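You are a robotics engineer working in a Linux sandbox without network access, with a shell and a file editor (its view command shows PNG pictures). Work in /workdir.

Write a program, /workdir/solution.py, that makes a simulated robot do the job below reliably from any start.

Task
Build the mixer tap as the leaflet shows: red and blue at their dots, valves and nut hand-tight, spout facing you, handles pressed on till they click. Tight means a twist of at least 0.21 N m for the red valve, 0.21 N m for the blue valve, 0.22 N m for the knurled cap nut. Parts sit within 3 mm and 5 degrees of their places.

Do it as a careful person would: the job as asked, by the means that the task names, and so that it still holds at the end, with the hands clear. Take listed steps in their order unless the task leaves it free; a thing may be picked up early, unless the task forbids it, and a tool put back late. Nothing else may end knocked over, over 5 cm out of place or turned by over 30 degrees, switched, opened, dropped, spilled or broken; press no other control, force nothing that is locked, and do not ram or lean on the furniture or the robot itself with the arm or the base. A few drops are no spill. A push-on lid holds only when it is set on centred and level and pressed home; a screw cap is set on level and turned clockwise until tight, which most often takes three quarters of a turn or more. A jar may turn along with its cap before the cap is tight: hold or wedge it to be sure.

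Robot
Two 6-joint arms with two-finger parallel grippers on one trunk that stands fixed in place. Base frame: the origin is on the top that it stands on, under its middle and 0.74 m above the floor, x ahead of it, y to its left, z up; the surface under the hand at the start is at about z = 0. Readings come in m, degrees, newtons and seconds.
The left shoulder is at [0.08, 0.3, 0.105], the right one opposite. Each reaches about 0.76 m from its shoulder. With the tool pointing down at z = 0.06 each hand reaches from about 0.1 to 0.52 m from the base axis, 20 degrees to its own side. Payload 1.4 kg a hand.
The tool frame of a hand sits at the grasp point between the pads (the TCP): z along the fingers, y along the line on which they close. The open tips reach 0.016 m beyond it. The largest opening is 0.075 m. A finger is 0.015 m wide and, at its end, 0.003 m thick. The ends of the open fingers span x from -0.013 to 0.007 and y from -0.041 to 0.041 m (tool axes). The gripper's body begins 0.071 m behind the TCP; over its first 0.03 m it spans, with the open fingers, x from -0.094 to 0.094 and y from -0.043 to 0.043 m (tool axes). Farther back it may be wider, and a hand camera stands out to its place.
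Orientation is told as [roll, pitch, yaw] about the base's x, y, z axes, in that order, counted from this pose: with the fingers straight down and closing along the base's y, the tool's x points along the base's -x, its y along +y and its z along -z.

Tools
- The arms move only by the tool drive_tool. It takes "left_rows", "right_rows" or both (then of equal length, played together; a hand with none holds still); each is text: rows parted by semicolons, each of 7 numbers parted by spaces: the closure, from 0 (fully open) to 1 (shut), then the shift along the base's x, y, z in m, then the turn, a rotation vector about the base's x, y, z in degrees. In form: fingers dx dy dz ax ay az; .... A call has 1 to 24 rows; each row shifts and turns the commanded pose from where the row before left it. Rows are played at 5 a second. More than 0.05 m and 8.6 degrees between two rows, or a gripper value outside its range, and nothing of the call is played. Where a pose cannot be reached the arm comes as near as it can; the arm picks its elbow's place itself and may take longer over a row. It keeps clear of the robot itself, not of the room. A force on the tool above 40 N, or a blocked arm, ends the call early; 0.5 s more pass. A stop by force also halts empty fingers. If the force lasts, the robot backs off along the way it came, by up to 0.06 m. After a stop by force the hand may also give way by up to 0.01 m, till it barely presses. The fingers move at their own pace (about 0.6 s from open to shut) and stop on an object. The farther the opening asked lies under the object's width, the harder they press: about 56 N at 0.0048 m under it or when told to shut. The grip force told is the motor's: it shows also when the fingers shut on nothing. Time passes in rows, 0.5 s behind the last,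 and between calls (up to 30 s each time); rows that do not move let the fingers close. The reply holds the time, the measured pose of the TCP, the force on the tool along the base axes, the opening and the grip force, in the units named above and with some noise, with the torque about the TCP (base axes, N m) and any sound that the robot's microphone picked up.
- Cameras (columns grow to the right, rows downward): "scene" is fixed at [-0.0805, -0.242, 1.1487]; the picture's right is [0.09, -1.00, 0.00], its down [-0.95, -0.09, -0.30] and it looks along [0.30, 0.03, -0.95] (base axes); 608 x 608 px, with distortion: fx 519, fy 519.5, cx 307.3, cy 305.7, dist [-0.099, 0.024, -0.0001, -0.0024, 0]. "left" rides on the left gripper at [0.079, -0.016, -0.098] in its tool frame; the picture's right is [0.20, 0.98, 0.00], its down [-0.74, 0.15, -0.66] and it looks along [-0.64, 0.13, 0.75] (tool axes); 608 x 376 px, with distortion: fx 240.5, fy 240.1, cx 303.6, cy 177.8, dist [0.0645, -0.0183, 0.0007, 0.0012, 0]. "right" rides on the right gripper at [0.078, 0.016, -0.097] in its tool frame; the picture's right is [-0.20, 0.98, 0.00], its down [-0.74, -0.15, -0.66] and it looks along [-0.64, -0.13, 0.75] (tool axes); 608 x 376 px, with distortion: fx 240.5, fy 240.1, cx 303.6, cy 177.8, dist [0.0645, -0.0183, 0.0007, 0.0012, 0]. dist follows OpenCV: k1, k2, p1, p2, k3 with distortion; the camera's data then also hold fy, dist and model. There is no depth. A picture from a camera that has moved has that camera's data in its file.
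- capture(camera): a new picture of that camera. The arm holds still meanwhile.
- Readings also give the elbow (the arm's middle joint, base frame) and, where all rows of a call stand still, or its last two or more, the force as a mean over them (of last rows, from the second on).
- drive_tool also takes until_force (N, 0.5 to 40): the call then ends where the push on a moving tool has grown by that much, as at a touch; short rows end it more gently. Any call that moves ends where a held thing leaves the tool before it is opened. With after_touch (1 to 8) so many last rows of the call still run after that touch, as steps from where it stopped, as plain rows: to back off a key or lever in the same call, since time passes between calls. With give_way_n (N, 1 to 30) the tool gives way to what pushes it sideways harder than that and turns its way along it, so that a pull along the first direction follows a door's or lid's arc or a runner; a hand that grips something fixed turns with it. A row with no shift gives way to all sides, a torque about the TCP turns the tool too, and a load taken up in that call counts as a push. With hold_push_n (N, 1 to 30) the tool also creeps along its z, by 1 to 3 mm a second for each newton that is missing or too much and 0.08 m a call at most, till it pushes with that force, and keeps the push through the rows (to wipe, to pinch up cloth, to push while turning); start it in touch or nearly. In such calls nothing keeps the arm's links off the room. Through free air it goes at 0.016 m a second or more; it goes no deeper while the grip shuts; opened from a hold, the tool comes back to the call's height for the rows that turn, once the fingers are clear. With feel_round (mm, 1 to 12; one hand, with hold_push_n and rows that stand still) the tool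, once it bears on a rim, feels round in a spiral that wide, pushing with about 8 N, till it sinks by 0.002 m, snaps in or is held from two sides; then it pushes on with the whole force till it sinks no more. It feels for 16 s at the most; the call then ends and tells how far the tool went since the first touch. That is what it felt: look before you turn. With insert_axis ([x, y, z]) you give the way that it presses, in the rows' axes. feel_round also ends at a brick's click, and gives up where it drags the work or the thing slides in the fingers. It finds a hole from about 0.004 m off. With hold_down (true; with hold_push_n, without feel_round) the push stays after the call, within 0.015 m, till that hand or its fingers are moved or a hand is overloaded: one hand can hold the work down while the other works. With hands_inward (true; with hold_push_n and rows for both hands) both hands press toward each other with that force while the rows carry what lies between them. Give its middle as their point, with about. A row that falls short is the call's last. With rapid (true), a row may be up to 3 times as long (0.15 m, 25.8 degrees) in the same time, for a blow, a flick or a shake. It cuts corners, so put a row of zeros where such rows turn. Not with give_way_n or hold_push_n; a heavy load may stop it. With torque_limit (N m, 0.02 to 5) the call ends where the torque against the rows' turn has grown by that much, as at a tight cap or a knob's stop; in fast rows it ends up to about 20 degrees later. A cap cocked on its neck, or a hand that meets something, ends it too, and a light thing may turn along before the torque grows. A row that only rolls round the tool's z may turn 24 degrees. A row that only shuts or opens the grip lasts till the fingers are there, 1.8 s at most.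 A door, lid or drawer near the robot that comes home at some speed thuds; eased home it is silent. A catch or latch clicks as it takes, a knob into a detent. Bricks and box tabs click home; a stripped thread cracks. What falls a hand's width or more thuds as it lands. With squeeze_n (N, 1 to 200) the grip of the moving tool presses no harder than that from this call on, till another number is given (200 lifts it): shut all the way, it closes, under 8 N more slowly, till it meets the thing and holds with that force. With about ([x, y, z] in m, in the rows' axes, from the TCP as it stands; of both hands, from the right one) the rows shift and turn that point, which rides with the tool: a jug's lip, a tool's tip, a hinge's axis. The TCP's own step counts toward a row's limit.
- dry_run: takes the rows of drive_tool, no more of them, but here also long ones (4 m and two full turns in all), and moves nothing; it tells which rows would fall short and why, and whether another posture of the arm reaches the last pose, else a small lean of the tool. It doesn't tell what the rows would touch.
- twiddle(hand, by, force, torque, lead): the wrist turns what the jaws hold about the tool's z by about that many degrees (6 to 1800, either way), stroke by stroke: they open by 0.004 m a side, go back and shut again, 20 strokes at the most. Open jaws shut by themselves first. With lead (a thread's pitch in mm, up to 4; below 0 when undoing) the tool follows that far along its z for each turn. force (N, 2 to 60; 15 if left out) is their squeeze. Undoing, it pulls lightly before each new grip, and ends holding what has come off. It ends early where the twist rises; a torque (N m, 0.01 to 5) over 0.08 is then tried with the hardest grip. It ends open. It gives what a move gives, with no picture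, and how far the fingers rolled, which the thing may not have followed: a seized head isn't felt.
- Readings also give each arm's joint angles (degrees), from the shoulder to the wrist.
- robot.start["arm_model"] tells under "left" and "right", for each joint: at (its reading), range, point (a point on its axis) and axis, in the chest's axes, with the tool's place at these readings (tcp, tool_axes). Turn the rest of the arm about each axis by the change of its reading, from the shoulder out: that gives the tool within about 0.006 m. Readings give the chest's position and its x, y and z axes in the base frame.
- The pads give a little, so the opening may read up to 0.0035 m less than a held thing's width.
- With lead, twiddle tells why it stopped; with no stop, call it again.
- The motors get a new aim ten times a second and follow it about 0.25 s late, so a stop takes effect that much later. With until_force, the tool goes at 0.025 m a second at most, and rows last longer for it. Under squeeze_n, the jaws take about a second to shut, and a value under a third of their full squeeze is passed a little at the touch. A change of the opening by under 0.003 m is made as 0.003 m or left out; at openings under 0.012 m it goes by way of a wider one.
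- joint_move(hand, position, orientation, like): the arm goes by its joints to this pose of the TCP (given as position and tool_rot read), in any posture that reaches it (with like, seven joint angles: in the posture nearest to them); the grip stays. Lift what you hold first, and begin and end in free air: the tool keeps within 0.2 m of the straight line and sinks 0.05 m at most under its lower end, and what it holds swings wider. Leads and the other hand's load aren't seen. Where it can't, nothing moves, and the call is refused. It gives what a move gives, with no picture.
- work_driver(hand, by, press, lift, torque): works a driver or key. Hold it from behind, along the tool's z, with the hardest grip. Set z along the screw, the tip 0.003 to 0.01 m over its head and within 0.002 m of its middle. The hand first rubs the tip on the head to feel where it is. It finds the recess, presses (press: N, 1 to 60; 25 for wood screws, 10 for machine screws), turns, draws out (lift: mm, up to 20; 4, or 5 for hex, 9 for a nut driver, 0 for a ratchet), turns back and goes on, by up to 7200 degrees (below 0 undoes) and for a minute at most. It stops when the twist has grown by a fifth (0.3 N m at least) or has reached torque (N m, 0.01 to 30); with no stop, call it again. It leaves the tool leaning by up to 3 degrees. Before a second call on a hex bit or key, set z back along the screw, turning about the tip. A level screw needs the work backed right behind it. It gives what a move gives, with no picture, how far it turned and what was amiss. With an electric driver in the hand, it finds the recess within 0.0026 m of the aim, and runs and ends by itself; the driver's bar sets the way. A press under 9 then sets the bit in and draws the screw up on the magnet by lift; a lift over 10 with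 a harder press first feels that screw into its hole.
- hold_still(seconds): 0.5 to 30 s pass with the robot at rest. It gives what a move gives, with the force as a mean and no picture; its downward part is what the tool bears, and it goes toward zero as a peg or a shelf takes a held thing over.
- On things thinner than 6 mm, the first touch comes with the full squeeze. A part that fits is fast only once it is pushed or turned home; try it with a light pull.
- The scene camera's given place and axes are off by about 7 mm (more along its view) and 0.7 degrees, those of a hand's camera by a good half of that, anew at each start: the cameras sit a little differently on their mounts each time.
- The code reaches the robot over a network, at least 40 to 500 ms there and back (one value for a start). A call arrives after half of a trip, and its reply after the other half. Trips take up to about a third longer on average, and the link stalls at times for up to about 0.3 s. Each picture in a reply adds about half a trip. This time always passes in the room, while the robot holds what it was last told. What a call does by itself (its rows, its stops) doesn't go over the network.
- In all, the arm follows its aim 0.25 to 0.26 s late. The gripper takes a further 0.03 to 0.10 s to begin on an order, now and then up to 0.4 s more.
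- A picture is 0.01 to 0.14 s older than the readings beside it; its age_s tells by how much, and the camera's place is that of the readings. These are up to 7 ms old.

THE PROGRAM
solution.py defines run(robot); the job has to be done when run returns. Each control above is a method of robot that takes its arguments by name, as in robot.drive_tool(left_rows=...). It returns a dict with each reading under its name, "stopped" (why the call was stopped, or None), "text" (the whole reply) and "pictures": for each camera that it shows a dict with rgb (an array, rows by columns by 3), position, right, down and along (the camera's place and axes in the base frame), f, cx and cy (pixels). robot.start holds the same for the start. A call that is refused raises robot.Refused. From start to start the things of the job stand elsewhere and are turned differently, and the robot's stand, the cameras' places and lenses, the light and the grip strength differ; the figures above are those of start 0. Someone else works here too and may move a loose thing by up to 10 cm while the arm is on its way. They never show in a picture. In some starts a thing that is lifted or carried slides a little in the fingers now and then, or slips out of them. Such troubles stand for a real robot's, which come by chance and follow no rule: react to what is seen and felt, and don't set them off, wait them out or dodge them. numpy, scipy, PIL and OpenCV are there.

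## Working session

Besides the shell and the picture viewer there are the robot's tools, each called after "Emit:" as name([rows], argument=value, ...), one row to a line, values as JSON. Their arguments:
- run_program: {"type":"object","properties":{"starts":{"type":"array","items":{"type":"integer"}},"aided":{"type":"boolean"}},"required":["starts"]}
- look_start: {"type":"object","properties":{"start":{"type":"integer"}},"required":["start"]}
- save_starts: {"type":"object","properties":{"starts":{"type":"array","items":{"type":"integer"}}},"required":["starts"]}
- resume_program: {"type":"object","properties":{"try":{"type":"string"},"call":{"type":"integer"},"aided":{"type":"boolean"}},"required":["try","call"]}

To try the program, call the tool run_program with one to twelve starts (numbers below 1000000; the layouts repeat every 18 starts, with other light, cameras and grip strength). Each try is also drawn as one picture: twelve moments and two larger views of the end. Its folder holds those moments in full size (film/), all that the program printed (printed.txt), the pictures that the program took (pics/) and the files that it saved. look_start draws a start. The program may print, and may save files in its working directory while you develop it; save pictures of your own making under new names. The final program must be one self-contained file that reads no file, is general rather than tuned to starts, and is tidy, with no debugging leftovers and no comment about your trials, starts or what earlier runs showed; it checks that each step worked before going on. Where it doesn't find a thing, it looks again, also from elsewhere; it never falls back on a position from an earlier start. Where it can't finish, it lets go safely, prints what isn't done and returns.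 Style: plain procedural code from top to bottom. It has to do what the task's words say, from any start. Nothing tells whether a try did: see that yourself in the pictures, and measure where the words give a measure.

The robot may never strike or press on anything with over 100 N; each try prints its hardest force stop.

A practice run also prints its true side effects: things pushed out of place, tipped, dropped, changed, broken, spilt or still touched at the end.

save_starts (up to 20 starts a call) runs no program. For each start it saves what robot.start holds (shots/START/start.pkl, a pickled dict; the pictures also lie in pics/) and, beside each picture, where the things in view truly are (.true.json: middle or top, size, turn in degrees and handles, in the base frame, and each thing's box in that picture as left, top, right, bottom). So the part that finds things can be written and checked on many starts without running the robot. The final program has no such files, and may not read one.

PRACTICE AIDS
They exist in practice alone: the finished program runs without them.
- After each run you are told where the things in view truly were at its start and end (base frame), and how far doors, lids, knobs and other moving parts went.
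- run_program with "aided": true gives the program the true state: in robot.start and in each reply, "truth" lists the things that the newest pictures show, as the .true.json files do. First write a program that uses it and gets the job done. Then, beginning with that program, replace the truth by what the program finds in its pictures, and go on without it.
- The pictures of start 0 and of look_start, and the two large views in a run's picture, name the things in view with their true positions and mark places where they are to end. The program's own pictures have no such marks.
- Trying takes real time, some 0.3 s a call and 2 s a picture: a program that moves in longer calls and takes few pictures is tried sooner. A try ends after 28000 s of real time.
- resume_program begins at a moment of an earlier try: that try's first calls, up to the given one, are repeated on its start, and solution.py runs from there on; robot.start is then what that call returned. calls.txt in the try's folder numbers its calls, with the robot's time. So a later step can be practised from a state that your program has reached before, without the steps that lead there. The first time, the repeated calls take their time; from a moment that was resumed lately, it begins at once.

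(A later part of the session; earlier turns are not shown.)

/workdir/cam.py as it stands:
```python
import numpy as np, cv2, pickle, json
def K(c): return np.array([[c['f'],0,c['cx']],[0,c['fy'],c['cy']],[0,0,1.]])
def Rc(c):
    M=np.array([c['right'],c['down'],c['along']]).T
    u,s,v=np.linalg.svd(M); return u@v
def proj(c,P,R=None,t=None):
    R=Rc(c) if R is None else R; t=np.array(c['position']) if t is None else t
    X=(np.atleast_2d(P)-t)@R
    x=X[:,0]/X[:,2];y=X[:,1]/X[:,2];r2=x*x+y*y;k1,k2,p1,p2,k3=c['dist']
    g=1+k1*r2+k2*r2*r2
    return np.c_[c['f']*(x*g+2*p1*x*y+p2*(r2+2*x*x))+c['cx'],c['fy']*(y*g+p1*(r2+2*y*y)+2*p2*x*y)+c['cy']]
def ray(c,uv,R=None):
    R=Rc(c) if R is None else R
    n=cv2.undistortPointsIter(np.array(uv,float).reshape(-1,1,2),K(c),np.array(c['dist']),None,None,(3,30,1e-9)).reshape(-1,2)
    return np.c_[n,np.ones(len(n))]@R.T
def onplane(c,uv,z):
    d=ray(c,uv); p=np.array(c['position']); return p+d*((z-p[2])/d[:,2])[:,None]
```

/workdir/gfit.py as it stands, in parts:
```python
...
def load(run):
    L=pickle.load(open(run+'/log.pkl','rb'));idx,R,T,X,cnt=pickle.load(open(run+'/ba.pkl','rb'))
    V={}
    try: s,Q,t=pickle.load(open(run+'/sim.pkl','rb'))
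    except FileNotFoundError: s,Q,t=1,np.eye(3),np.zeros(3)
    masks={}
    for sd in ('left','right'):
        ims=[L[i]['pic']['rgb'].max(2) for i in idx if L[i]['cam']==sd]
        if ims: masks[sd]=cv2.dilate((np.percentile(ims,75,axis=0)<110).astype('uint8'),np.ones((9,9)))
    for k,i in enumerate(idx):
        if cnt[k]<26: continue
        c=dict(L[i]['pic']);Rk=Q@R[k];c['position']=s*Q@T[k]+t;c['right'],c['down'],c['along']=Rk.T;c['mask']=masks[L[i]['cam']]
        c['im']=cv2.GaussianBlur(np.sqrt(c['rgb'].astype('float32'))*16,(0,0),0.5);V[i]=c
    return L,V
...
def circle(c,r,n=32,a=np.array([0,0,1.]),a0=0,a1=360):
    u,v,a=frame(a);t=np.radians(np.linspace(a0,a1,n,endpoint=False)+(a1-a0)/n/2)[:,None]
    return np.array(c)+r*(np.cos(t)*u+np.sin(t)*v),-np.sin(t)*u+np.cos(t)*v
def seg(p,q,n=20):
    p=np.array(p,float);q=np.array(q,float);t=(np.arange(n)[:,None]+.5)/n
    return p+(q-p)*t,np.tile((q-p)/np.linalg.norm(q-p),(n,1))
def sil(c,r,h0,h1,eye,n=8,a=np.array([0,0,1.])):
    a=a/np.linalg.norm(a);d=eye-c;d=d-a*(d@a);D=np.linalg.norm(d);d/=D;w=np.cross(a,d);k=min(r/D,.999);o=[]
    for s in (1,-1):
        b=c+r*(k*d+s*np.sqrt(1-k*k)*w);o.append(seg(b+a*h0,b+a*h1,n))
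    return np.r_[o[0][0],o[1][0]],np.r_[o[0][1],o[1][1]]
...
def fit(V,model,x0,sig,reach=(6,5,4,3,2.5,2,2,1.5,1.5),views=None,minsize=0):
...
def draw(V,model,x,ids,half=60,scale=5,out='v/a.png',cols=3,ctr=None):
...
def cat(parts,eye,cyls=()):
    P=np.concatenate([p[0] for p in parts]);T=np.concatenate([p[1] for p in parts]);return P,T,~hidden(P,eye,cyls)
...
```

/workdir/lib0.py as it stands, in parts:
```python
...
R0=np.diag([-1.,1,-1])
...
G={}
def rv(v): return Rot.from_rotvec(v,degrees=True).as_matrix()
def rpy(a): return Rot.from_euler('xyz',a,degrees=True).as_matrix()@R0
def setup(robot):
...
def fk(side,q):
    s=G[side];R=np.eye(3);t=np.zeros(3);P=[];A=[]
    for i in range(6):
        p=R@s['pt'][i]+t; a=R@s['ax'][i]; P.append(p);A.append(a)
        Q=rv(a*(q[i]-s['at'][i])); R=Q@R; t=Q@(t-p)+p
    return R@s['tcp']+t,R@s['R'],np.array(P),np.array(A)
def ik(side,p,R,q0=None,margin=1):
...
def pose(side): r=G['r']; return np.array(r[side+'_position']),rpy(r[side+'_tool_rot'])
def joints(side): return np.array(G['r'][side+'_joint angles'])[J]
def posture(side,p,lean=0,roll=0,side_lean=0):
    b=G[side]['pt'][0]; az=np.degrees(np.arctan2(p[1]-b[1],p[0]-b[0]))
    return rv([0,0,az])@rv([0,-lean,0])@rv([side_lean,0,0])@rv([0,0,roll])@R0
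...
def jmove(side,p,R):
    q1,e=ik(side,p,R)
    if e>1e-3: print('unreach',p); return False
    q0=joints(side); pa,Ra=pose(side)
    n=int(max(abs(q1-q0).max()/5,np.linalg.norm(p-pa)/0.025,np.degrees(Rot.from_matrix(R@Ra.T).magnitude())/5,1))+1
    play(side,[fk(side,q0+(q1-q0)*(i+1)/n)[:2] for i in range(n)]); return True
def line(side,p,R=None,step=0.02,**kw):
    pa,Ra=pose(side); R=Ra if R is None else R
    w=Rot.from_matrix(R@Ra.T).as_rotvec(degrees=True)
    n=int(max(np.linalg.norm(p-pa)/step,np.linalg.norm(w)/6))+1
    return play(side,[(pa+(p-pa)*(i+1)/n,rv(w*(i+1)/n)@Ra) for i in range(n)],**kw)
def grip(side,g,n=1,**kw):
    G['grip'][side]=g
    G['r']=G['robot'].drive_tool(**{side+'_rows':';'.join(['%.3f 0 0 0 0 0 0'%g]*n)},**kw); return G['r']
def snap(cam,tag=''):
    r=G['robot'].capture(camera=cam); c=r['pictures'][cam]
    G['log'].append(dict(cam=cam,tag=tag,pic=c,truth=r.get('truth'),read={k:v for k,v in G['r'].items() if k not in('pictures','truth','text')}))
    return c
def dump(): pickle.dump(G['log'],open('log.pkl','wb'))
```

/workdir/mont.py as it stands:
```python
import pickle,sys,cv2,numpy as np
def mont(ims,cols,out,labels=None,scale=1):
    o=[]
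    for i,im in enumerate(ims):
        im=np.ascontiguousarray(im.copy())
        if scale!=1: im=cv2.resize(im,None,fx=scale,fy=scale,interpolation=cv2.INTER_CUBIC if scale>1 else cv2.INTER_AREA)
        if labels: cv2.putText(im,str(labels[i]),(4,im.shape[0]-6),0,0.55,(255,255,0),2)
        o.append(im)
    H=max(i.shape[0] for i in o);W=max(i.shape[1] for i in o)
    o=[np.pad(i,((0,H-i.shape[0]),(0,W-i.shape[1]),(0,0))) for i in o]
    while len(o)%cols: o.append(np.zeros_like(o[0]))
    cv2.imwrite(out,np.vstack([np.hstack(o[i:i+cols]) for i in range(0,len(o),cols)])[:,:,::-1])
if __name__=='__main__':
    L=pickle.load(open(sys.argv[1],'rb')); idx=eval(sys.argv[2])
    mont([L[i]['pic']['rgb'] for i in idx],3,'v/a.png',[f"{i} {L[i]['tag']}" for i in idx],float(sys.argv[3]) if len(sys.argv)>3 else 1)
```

View /workdir/v/a.png

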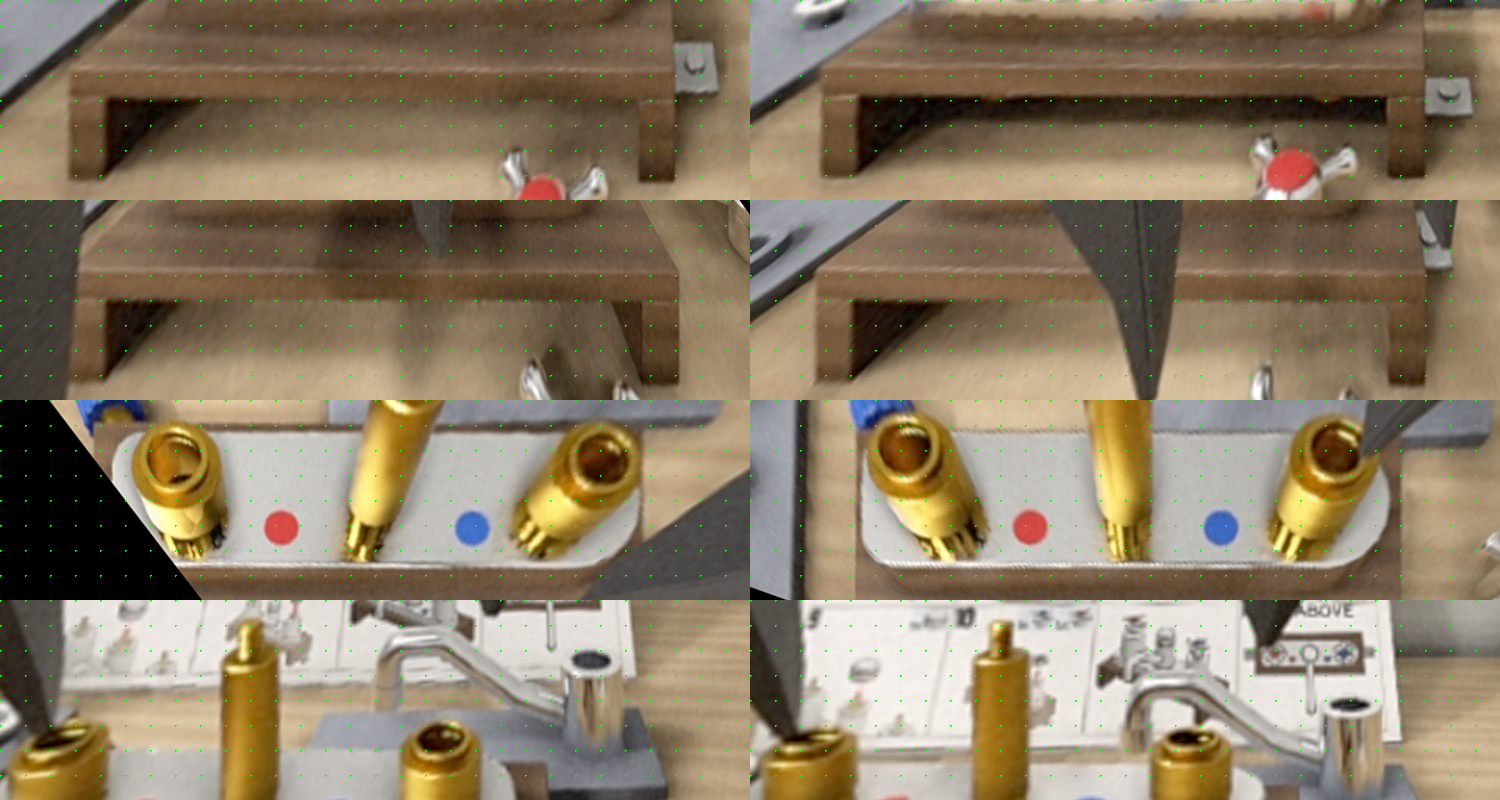

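```bash
cd /workdir; cat > g5.py <<'EOF'
from gfit import *
L,V=load('runs/005_start4')
init=dict(cx=348,cy=-150,yaw=0,sy=76,sr=16,sz=81.3,br=11.3,bi=9,bz=85,pr=10.8,pz=117,tr=5,tz=129,plz=62.2,plw=27,pll=106,cr=14,wx=44.5,wy=120,wz=42,wb=30,leg=14,z0=0,dx=11,dy=38,dr=6.8)
names=list(init);x0=np.array(list(init.values()))/1e3
def m(x,eye):
    d=dict(zip(names,x));C=np.array([d['cx'],d['cy'],0]);Q=Rot.from_rotvec([0,0,d['yaw']]).as_matrix();e=(eye-C)@Q
    P=[];cy=[];w=d['plw'];z=d['plz'];l=d['pll'];cr=d['cr'];wx=d['wx'];wy=d['wy']
    for s in (1,-1):
        o=np.array([0,s*d['sy'],0])
        P+=[circle(o+Z*d['sz'],d['sr']),circle(o+Z*d['bz'],d['bi'],24),circle(o+Z*d['bz'],d['br'],24),sil(o,d['sr'],z+.002,d['sz'],e,5),circle([-d['dx'],s*d['dy'],z],d['dr'],16)]
        cy+=[(o,Z,d['sr'],.05,d['sz']),(o,Z,d['br'],.05,d['bz'])]
        P+=[seg([s*w,-l+w,z],[s*w,l-cr,z],30),circle([s*(w-cr),l-cr,z],cr,6,Z,*((180,270) if s>0 else (270,360)))]
        P+=[seg([s*wx,-wy,d['wz']],[s*wx,wy,d['wz']],30),seg([-wx,s*wy,d['wz']],[wx,s*wy,d['wz']],15)]
        P+=[seg([-wx,s*wy,d['z0']],[-wx,s*wy,d['wz']],6),seg([-wx,s*(wy-d['leg']),d['z0']],[-wx,s*(wy-d['leg']),d['wb']],5),seg([-wx,s*wy,d['z0']],[-wx,s*(wy-d['leg']),d['z0']],4)]
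    P+=[seg([-wx,-wy+.015,d['wb']],[-wx,wy-.015,d['wb']],30),circle([0,-l+w,z],w,20,Z,0,180),seg([-w+cr,l,z],[w-cr,l,z],5)]
    o=np.zeros(3)
    P+=[circle(o+Z*d['pz'],d['pr']),circle(o+Z*d['tz'],d['tr'],16),sil(o,d['pr'],z+.003,d['pz'],e,10),sil(o,d['tr'],d['pz'],d['tz'],e,3)]
    cy+=[(o,Z,d['pr'],.05,d['pz']),(o,Z,d['tr'],.05,d['tz'])]+[(np.array([0,y,0]),Z,w,.04,z) for y in np.linspace(-l+w,l-w,15)]
    p,t,v=cat(P,e,cy);return p@Q.T+C,t@Q.T,v
x,sd,e,n=fit(V,m,x0,[.002]*len(x0),reach=(3,3,2,2,1.5,1.5,1.2),views=range(0,36))
print(dict(zip(names,(x*1e3).round(2).tolist())),e,n)
T={}
for t in L[0]['truth']: T.setdefault(t['name'],[]).append(np.array(t['centre']))
for c in T['black sealing washer']:
    def m2(x,eye): return cat([circle(x[:3],x[3]),circle(x[:3],x[4]),circle(x[:3]-Z*x[5],x[3])],eye,[(x[:3],Z,x[3],-x[5],0)])
    x2,sd,e,n=fit(V,m2,np.r_[c+Z*.002,.017,.012,.005],[.002]*3+[.001]*3,reach=(3,3,2,2,1.5,1.5));print('washer',x2*1e3,e,n)
c=T['red valve'][0]
def m3(x,eye):
    o=np.r_[x[:2],0];return cat([circle(o+Z*x[2],x[4]),circle(o+Z*x[3],x[4]),sil(o,x[4],x[2],x[3],eye,4),circle(o+Z*x[5],x[6],12),sil(o,x[6],x[3]+.004,x[5],eye,5)],eye,[(o,Z,x[4],x[2],x[3]),(o,Z,x[6],x[3],x[5])])
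x3,sd,e,n=fit(V,m3,np.r_[c[:2],.032,.048,.015,.072,.0035],[.002]*7,reach=(3,3,2,2,1.5,1.5));print('valve',x3*1e3,e,n)
draw(V,m3,x3,[40,41,42,44,45,46],half=50,scale=5)
for c in T['valve shroud']:
    def m4(x,eye): return cat([circle(x[:3],x[3]),circle(x[:3],x[4]),sil(x[:3],x[5],-.04,-.003,eye,6)],eye)
    x4,sd,e,n=fit(V,m4,np.r_[c[:2],.0465,.022,.008,.023],[.002]*3+[.001]*3,reach=(3,3,2,2,1.5,1.5));print('shroud',x4*1e3,e,n)
EOF
time python3 g5.py
```

```text
{'cx': 348.03, 'cy': -150.02, 'yaw': -3.09, 'sy': 76.05, 'sr': 15.93, 'sz': 81.36, 'br': 9.35, 'bi': 9.3, 'bz': 84.84, 'pr': 10.82, 'pz': 116.97, 'tr': 4.82, 'tz': 129.74, 'plz': 62.27, 'plw': 26.94, 'pll': 105.84, 'cr': 13.97, 'wx': 44.82, 'wy': 119.76, 'wz': 44.61, 'wb': 34.0, 'leg': 14.74, 'z0': 1.37, 'dx': 11.0, 'dy': 38.15, 'dr': 6.78} 0.19999999999999996 11392
washer [260.38 122.33  22.12  16.94  11.12   2.63] 0.25 1734
washer [259.02  58.55  21.79  16.99  11.12   2.44] 0.25 1856
valve [327.56 120.31  27.53  43.95  14.85  71.09   3.87] 0.25 1977
shroud [ 175.76 -354.92   45.15   20.87    7.45   22.04] 0.25 281
shroud [ 257.48 -363.53   46.23   20.44    7.41   21.71] 0.25 871
real	0m17.763s
user	0m17.857s
sys	0m0.100s
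```

View /workdir/v/a.png

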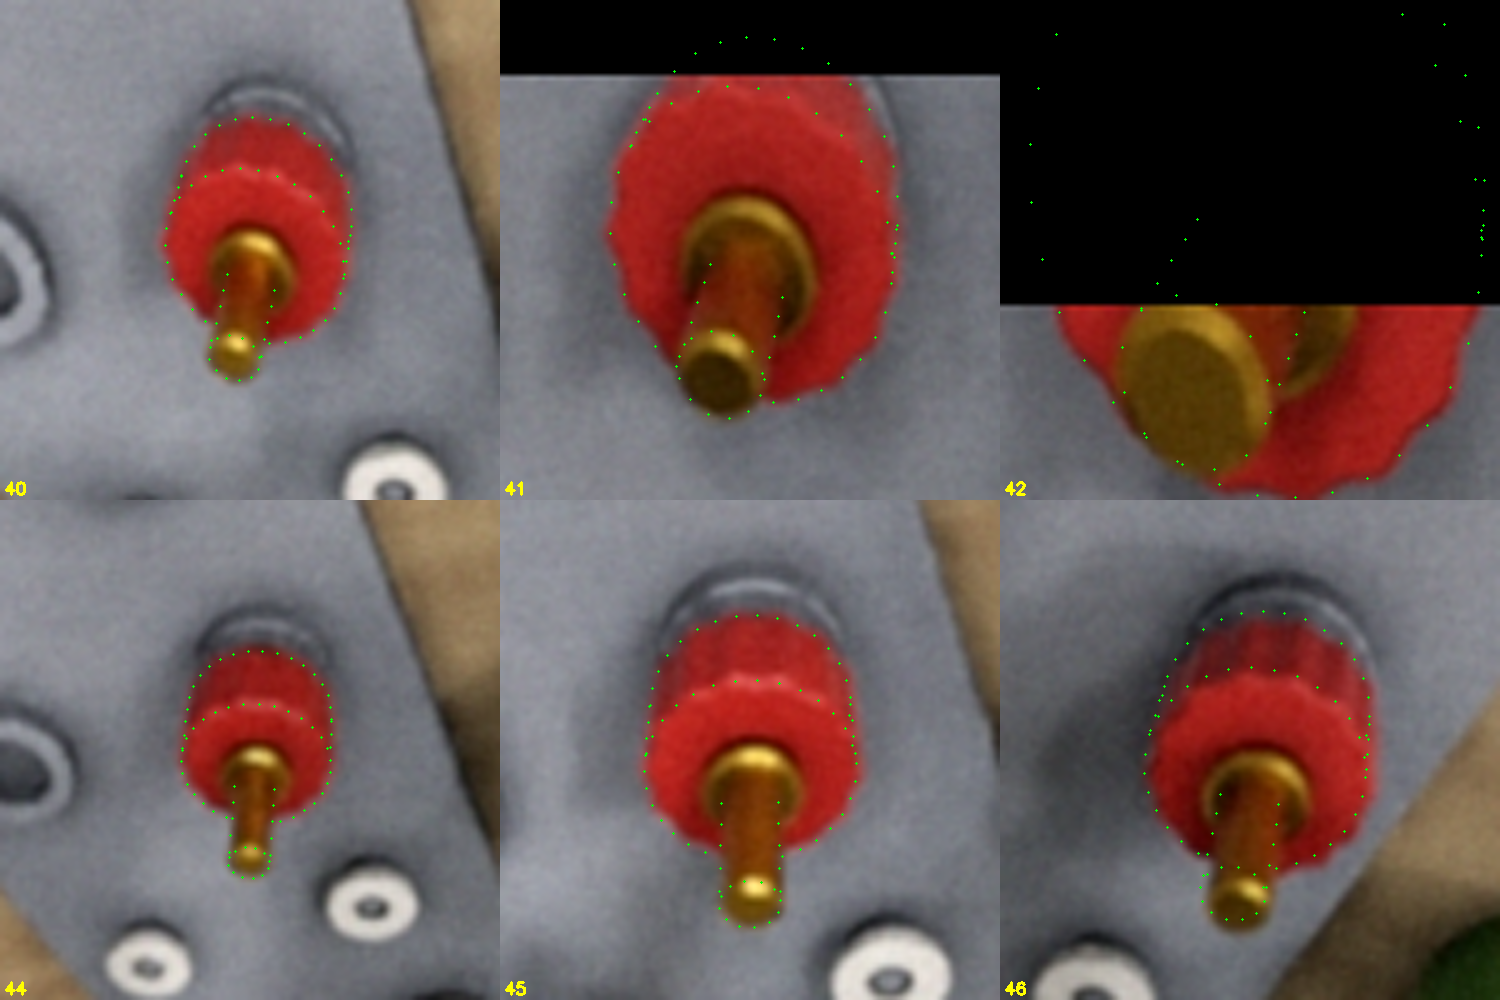

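```bash
cd /workdir
python3 -c "
import pickle,cv2,numpy as np
from mont import mont
L=pickle.load(open('runs/005_start4/log.pkl','rb'))
ims=[]
for i in (53,57,61,60):
    print(i,L[i]['cam'],L[i]['read'][L[i]['cam']+'_opening'])
    im=(255*(L[i]['pic']['rgb']/255)**.55).astype('uint8')[100:376,90:550]
    im=cv2.resize(im,None,fx=2,fy=2,interpolation=cv2.INTER_CUBIC);ims.append(im)
mont(ims,2,'v/a.png')
"
```

```text
53 right 0.0751
57 right 0.0381
61 right 0.0
60 left 0.0
```

View /workdir/v/a.png

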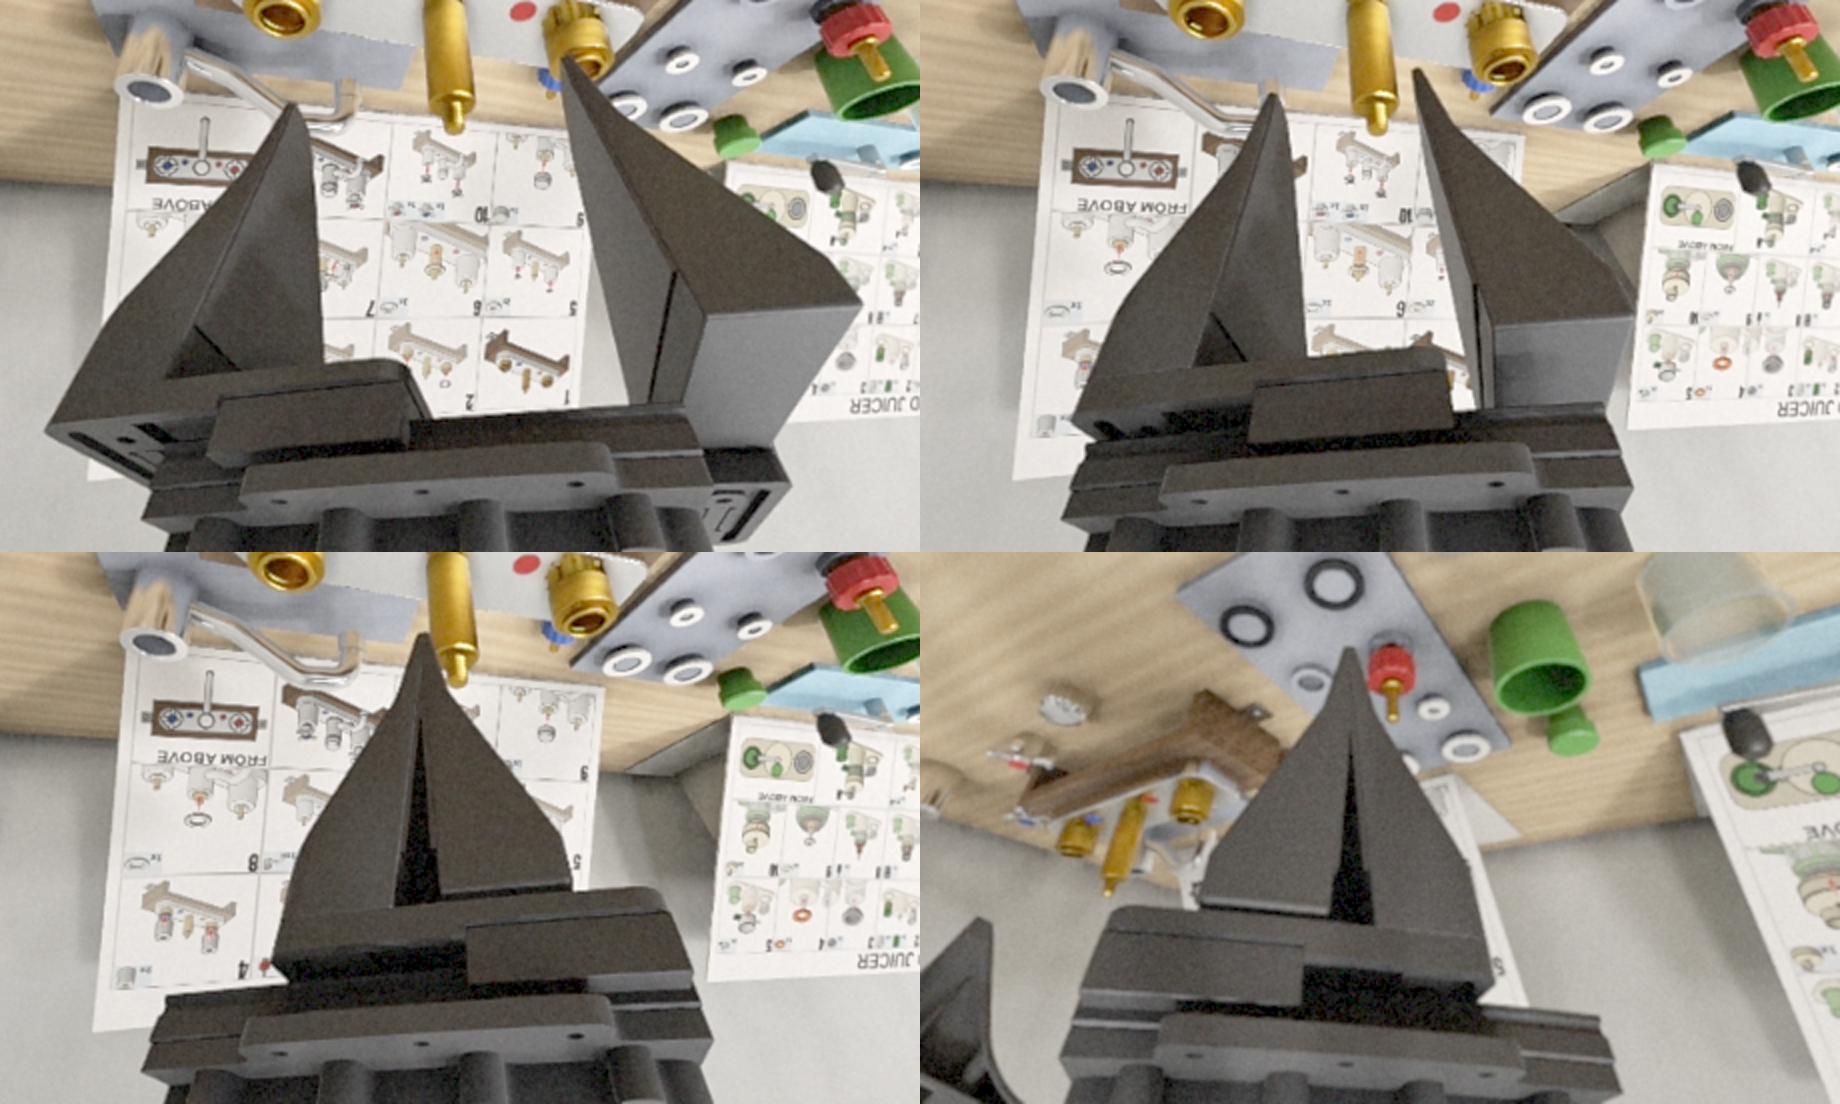

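```bash
cd /workdir; cat > errfit.py <<'EOF'
from gfit import *
from lib0 import setup,fk,rpy,rv,J,G
from scipy.optimize import least_squares
import sys
run=sys.argv[1];st=pickle.load(open(f'shots/{sys.argv[2]}/start.pkl','rb'))
class Rb: start=st
setup(Rb)
L,V=load(run)
def T(p,R): M=np.eye(4);M[:3,:3]=R;M[:3,3]=p;return M
def grav(side,q):
    p,R,P,A=fk(side,q)
    ms=[(1.5,(P[1]+P[2])/2,2),(1.0,(P[2]+P[3])/2,3),(.45,(P[3]+P[4])/2,4),(.4,P[5],5),(.75,p-R[:,2]*.1,6)]
    return np.array([sum(A[j]@np.cross(c-P[j],[0,0,-9.81*m]) for m,c,k in ms if j<k) for j in range(6)])
for side in ('right','left'):
    ids=[i for i in V if L[i]['cam']==side and i not in (26,27,29,30,7)]
    D=[]
    for i in ids:
        q=np.array(L[i]['read'][side+'_joint angles'])[J];c=L[i]['pic']
        D.append((q,T(c['position'],Rc(c)),T(V[i]['position'],Rc(V[i])),grav(side,q),np.linalg.inv(T(*fk(side,q)[:2]))))
    M=np.mean([d[4]@d[1] for d in D],0);print(side,'mount',(M[:3,3]*1e3).round(2),'tau',np.mean([d[3] for d in D],0),np.std([d[3] for d in D],0))
    for name,use in (('off+mount',[1,0,1,0,0]),('+base',[1,0,1,1,0]),('+grav',[1,1,1,0,0]),('+grav+base',[1,1,1,1,0]),('+gain',[1,1,1,1,1])):
        sig=np.r_[[3]*6,[1]*6,[.4]*3,[3]*3,[.5]*3,[2]*3,[1]*6]*np.repeat(np.array(use)+1e-4,6)
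        def res(y):
            x=y*sig;o=[y]
            for q,Tr,Tt,g,Fi in D:
                E=np.linalg.inv(Tt)@T(x[21:24]/1e3,rv(x[18:21]))@T(*fk(side,q+x[:6]+x[6:12]*g+x[24:30]*(q-G[side]['at'])/57)[:2])@Fi@Tr@T(x[15:18]/1e3,rv(x[12:15]))
                o.append(np.r_[Rot.from_matrix(E[:3,:3]).as_rotvec(degrees=True)/.1,E[:3,3]/.0004])
            return np.concatenate(o)
        s=least_squares(res,np.zeros(30),max_nfev=8);x=s.x*sig;r=s.fun[30:].reshape(-1,6)
        print(name,'rms deg',r[:,:3].std(0)*.1,'mm',r[:,3:].std(0)*.4);print('    ',*[x[6*k:6*k+6] for k in range(5) if use[k]])
EOF
time python3 errfit.py runs/005_start4 4
```

```text
right mount [ 78.8   15.75 -98.56] tau [ 0.    4.32  5.37  0.29  0.01 -0.  ] [0.   2.35 0.2  0.2  0.16 0.05]
off+mount rms deg [0.17 0.13 0.1 ] mm [0.62 0.75 0.71]
     [ 0.4  -0.47  0.94 -1.14  0.35 -1.64] [-0.38 -0.04 -0.18  1.16  3.25 -2.23]
+base rms deg [0.17 0.13 0.11] mm [0.49 0.57 0.5 ]
     [-0.01 -0.31  0.44 -0.53  0.42 -1.99] [-0.4  -0.03 -0.15  1.03  3.77 -2.8 ] [ 0.24 -0.15  0.1  -0.25  2.84 -2.26]
+grav rms deg [0.11 0.12 0.09] mm [0.63 0.78 0.55]
     [ 0.38 -0.78  0.3  -1.03  0.34 -1.68] [0.   0.05 0.09 0.22 0.04 0.71] [-0.32 -0.07 -0.18  1.33  2.79 -1.57]
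+grav+base rms deg [0.1  0.12 0.09] mm [0.47 0.56 0.36]
     [-0.11 -0.82  2.21 -1.03  0.53 -2.02] [-0.    0.07 -0.2   0.24 -0.06  0.86] [-0.42 -0.04 -0.16  1.17  3.85 -2.87] [ 0.38 -0.15  0.2  -0.12  3.67  0.6 ]
+gain rms deg [0.08 0.11 0.09] mm [0.47 0.56 0.37]
     [-0.2   0.34  1.98 -1.03  0.55 -2.04] [-0.   -0.06 -0.12  0.36 -0.23  1.29] [-0.44 -0.03 -0.16  1.19  3.51 -2.53] [ 0.41 -0.18  0.24 -0.05  3.91  1.52] [ 0.08  1.1  -0.07  0.36 -0.96  0.04]
left mount [ 77.92 -16.25 -98.74] tau [ 0.    6.63  5.28  0.13  0.02 -0.  ] [0.   2.56 0.05 0.07 0.06 0.01]
off+mount rms deg [0.07 0.1  0.15] mm [1.21 0.66 0.47]
     [ 0.01 -0.25 -1.1   2.55  0.25 -1.27] [ 0.51  0.32  0.19  2.67 -3.13  6.67]
+base rms deg [0.08 0.12 0.1 ] mm [0.59 0.29 0.35]
     [-0.66  0.02  0.    1.94 -0.1  -1.02] [ 0.06  0.34  0.32  0.22 -1.14 -0.01] [-0.03 -0.37 -0.8   3.04  2.43 -2.37]
+grav rms deg [0.05 0.1  0.15] mm [1.2 0.6 0.4]
     [ 0.01 -0.54  0.02  2.27  0.11 -1.27] [-0.    0.02 -0.2  -0.04  1.29  0.31] [ 0.83  0.47  0.31  2.91 -3.16  6.27]
+grav+base rms deg [0.03 0.12 0.1 ] mm [0.49 0.27 0.23]
     [-0.89 -0.47  0.64  1.86 -0.23 -1.05] [ 0.    0.05 -0.05  0.53 -0.47  1.6 ] [-0.06  0.25  0.24  0.41 -2.15  1.06] [ 0.15 -0.52 -0.95  3.52  2.32 -1.58]
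+gain rms deg [0.03 0.1  0.07] mm [0.45 0.24 0.22]
     [-0.95 -0.24  0.75  1.89 -0.29 -1.07] [-0.    0.02 -0.07  0.55 -0.46  0.01] [-0.07  0.25  0.26  0.09 -2.8   0.64] [ 0.15 -0.57 -1.05  3.82  2.35 -1.47] [-0.17  0.14 -0.05  0.07 -0.06 -0.57]
real	0m6.321s
user	0m6.241s
sys	0m0.229s
```

```bash
cd /workdir; cat > g6.py <<'EOF'
from gfit import *
from lib0 import rpy,rv
run='runs/005_start4'
L,V=load(run)
def T(p,R): M=np.eye(4);M[:3,:3]=R;M[:3,3]=p;return M
for side in('right','left'):
    Ms=[np.linalg.inv(T(l['read'][side+'_position'],rpy(l['read'][side+'_tool_rot'])))@T(l['pic']['position'],Rc(l['pic'])) for l in L if l['cam']==side]
    M=np.mean(Ms,0);print(side,M[:3,3]*1e3,np.std(Ms,0)[:3,3]*1e3,np.degrees(np.std(Ms,0)[:3,:3].max()));print(M[:3,:3].T.round(4).tolist())
    if side=='right': MR=M@T(np.array([1.17,3.85,-2.87])/1e3,rv([-.42,-.04,-.16]))
c=L[53]['pic']
def t2(l,sgn):
    A=np.zeros((3,3));b=np.zeros(3)
    for o,u in l:
        d=ray(c,np.array(u)/2+[90-.25,100-.25],MR[:3,:3])[0];d/=np.linalg.norm(d);M=np.eye(3)-np.outer(d,d);A+=M;b+=M@(MR[:3,3]-[0,sgn*o/2e3,0])
    return np.linalg.solve(A,b)*1e3
print('A tip',t2([(75.1,(291,102)),(38.1,(353,93)),(0,(419,82))],-1))
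print('B tip',t2([(75.1,(567,56)),(38.1,(498,69)),(0,(426,81))],1))
print('B near inner',t2([(75.1,(707,315)),(38.1,(572,323)),(0,(440,340))],1))
print('B near outer',t2([(75.1,(862,302)),(38.1,(715,313)),(0,(572,327))],1))
print('B 838',t2([(75.1,(838,262)),(38.1,(700,268)),(0,(563,280))],1))
print('B bump',t2([(75.1,(618,115)),(38.1,(535,128)),(0,(452,140))],1))
print('A mid outer',t2([(75.1,(118,298)),(38.1,(207,290)),(0,(308,282))],-1))
print('A root outer',t2([(75.1,(45,430)),(38.1,(152,420)),(0,(271,414))],-1))
print('A root inner',t2([(75.1,(165,378)),(38.1,(275,366)),(0,(393,355))],-1))
idx,R,Tt,X,cnt=pickle.load(open(run+'/ba.pkl','rb'));s,Q,t=pickle.load(open(run+'/sim.pkl','rb'));X=s*X@Q.T+t
m=(X[:,0]>.5)&(X[:,2]>.02)&(X[:,1]<.09)&(X[:,1]>-.4)&(X[:,0]<.8);P=X[m]
for k in range(5):
    a=np.linalg.lstsq(np.c_[np.ones(len(P)),P[:,1:]],P[:,0],rcond=None)[0];r=np.c_[np.ones(len(P)),P[:,1:]]@a-P[:,0];P=P[abs(r)<max(2*r.std(),.002)]
print('leaflet x=',a*1e3,P.min(0)*1e3,P.max(0)*1e3)
# table edges
print('corner',onplane(V[17],(340,214),0)*1e3,onplane(V[0],(75,205),0)*1e3,onplane(V[17],(5,214),0)*1e3,onplane(V[18],(195,180),0)*1e3)
print('leaflet corners',onplane(V[17],(311,155),0)*1e3,onplane(V[33],(352,170),0)*1e3)
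xs,ys=np.meshgrid(np.arange(.52,.19,-.0005),np.arange(.19,-.0,-.0005),indexing='ij')
ims=[]
for i in (40,44,48,36):
    u=proj(V[i],np.c_[xs.ravel(),ys.ravel(),np.full(xs.size,.006)]).reshape(*xs.shape,2).astype('float32');im=cv2.remap(V[i]['rgb'],u[...,0],u[...,1],cv2.INTER_CUBIC);im[::20,::20]=(255,0,0);ims.append(im)
mont(ims,4,'v/a.png')
EOF
python3 g6.py
```

```text
right [ 78.81  16.03 -98.58] [0.27 0.26 0.19] 0.03602636278795234
[[-0.2036, 0.9791, 0.0003], [-0.7382, -0.1533, -0.6569], [-0.6431, -0.134, 0.7539]]
left [ 78.05 -15.99 -98.88] [0.14 0.17 0.17] 0.03270367921620788
[[0.202, 0.9794, 0.0002], [-0.7384, 0.1524, -0.6569], [-0.6434, 0.1325, 0.754]]
A tip [ 6.62 -0.5  10.77]
B tip [7.44 1.91 8.8 ]
B near inner [  9.49   4.84 -66.58]
B near outer [  8.    24.43 -65.8 ]
B 838 [  9.48  24.67 -59.52]
B bump [  5.3    7.8  -15.55]
A mid outer [  9.   -19.6  -52.16]
A root outer [  7.12 -21.52 -73.49]
A root inner [  8.69  -2.72 -67.87]
leaflet x= [521.06 -38.56 576.68] [ 531.15 -330.1    20.74] [670.32  84.38 262.29]
corner [[ 747.13 -496.65    0.  ]] [[ 764.86 -512.8    -0.  ]] [[ 232.68 -490.74   -0.  ]] [[ 730.54 -499.08   -0.  ]]
leaflet corners [[ 544.78 -343.74    0.  ]] [[530.25  84.11   0.  ]]
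```

View /workdir/v/a.png

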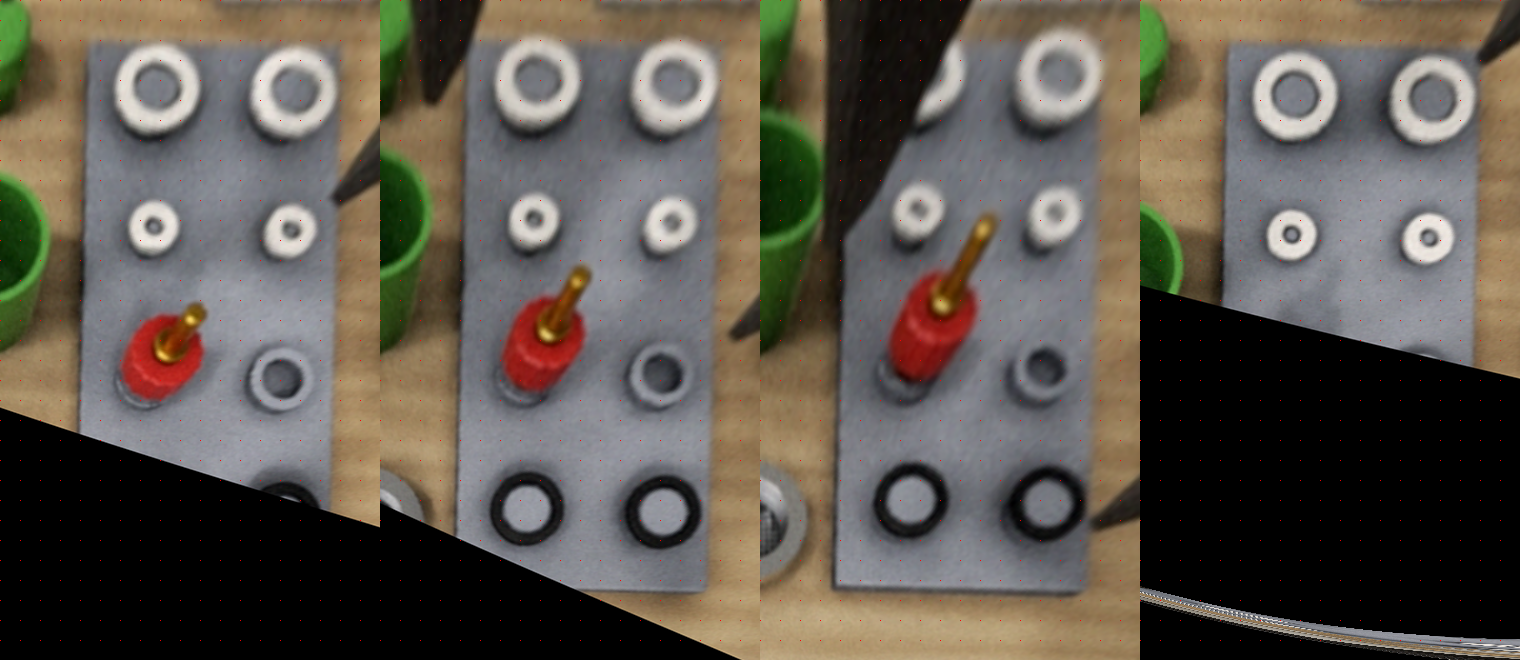

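```bash
cd /workdir
cat > s2.py <<'EOF'
def run(robot):
    setup(robot)
    for S in ('right','left'):
        p,R=pose(S); line(S,p+[0.01,0,0.05],posture(S,p,15))
    tgt=np.array([0.2,-0.07,0.17])
    jmove('right',tgt,posture('right',tgt,12))
    # left camera looking at the right gripper
    best=None
    Mc=np.array([0.078,-0.016,-0.0988]); d=np.array([-0.35,0.05,0.93]);d/=np.linalg.norm(d)
    for lean in (50,60,70):
      for roll in (0,):
        for az in range(-100,-40,5):
            R=rv([0,0,az])@rv([0,-lean,0])@rv([0,0,roll])@R0
            p=tgt+[0,0,0.02]-R@d*0.22-R@Mc
            q,e=ik('left',p,R,margin=3)
            if e<1e-4:
                sc=abs(lean-70)+abs(q[4]-90)*.1
                if best is None or sc<best[0]: best=(sc,p,R)
    print(best)
    p=np.array([0.2,0.2,0.22]);jmove('left',p,posture('left',p,30))
    jmove('left',best[1],best[2])
    for g in (0,1):
      grip('right',g,3)
      for roll in (-110,-80,-50,-20,10,40,70,100)[::1 if g==0 else -1]:
        jmove('right',tgt,posture('right',tgt,12,roll)); G['r']=robot.hold_still(seconds=0.5); snap('left','g%d r%d'%(g,roll))
    dump()
EOF
cat lib0.py s2.py > solution.py
```

```text
(no output)
```

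Emit:
run_program(starts=[4])

```text
start 4: the program ran to its end; ended at 65 s after 55 calls; force stops 0; side effects: none; picture: runs/006_start4/film.png
truly, at the start (base frame, m): black sealing washer middle [0.26, 0.122, 0.021], turned -91.0 degrees; valve shroud middle [0.176, -0.354, 0.023], turned 92.0 degrees; small white ring middle [0.395, 0.119, 0.02], turned -91.0 degrees; large white ring middle [0.46, 0.117, 0.02], turned -91.0 degrees; black sealing washer middle [0.259, 0.058, 0.021], turned -91.0 degrees; valve shroud middle [0.258, -0.364, 0.023], turned -134.0 degrees; small white ring middle [0.394, 0.055, 0.02], turned -91.0 degrees; large white ring middle [0.459, 0.053, 0.02], turned -91.0 degrees; swivel spout middle [0.458, -0.244, 0.045], turned -178.0 degrees; red valve middle [0.327, 0.12, 0.041], turned -91.0 degrees; red-capped handle middle [0.273, -0.222, 0.014], turned 36.0 degrees; blue valve middle [0.431, -0.025, 0.016], turned -160.0 degrees; blue-capped handle middle [0.348, -0.344, 0.014], turned 144.0 degrees; knurled cap nut middle [0.255, -0.135, 0.011], turned 129.0 degrees; clear juice cup middle [0.368, 0.285, 0.026], turned -90.0 degrees; crank middle [0.478, 0.329, 0.039], turned -90.0 degrees
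truly, at the end (base frame, m): black sealing washer middle [0.26, 0.122, 0.021], turned -91.0 degrees; valve shroud middle [0.176, -0.354, 0.023], turned 92.0 degrees; small white ring middle [0.395, 0.119, 0.02], turned -91.0 degrees; large white ring middle [0.46, 0.117, 0.02], turned -91.0 degrees; black sealing washer middle [0.259, 0.058, 0.021], turned -91.0 degrees; valve shroud middle [0.258, -0.364, 0.023], turned -134.0 degrees; small white ring middle [0.394, 0.055, 0.02], turned -91.0 degrees; large white ring middle [0.459, 0.053, 0.02], turned -91.0 degrees; swivel spout middle [0.458, -0.244, 0.045], turned -178.0 degrees; red valve middle [0.327, 0.12, 0.041], turned -91.0 degrees; red-capped handle middle [0.273, -0.222, 0.014], turned 36.0 degrees; blue valve middle [0.431, -0.025, 0.016], turned -160.0 degrees; blue-capped handle middle [0.348, -0.344, 0.014], turned 144.0 degrees; knurled cap nut middle [0.255, -0.135, 0.011], turned 129.0 degrees; pip sieve middle [0.253, 0.198, 0.009], turned -90.0 degrees; grey parts board middle [0.359, 0.088, 0.011], turned -91.0 degrees
(np.float64(0.34332251896787086), array([0.17037893, 0.02583858, 0.22711332]), array([[-0.11697778,  0.93969262,  0.3213938 ],
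       [ 0.3213938 ,  0.34202014, -0.88302222],
       [-0.93969262,  0.        , -0.34202014]]))
```

```bash
cd /workdir; python3 -c "
import pickle,cv2,numpy as np
from mont import mont
L=pickle.load(open('runs/006_start4/log.pkl','rb'))
ids=[0,2,3,4,5,6,7,9,11,12,13,15]
mont([(255*(L[i]['pic']['rgb'][::-1,::-1]/255)**.6).astype('uint8')[150:,170:450] for i in ids],4,'v/a.png',[L[i]['tag'] for i in ids],1.6)
"
```

```text
(no output)
```

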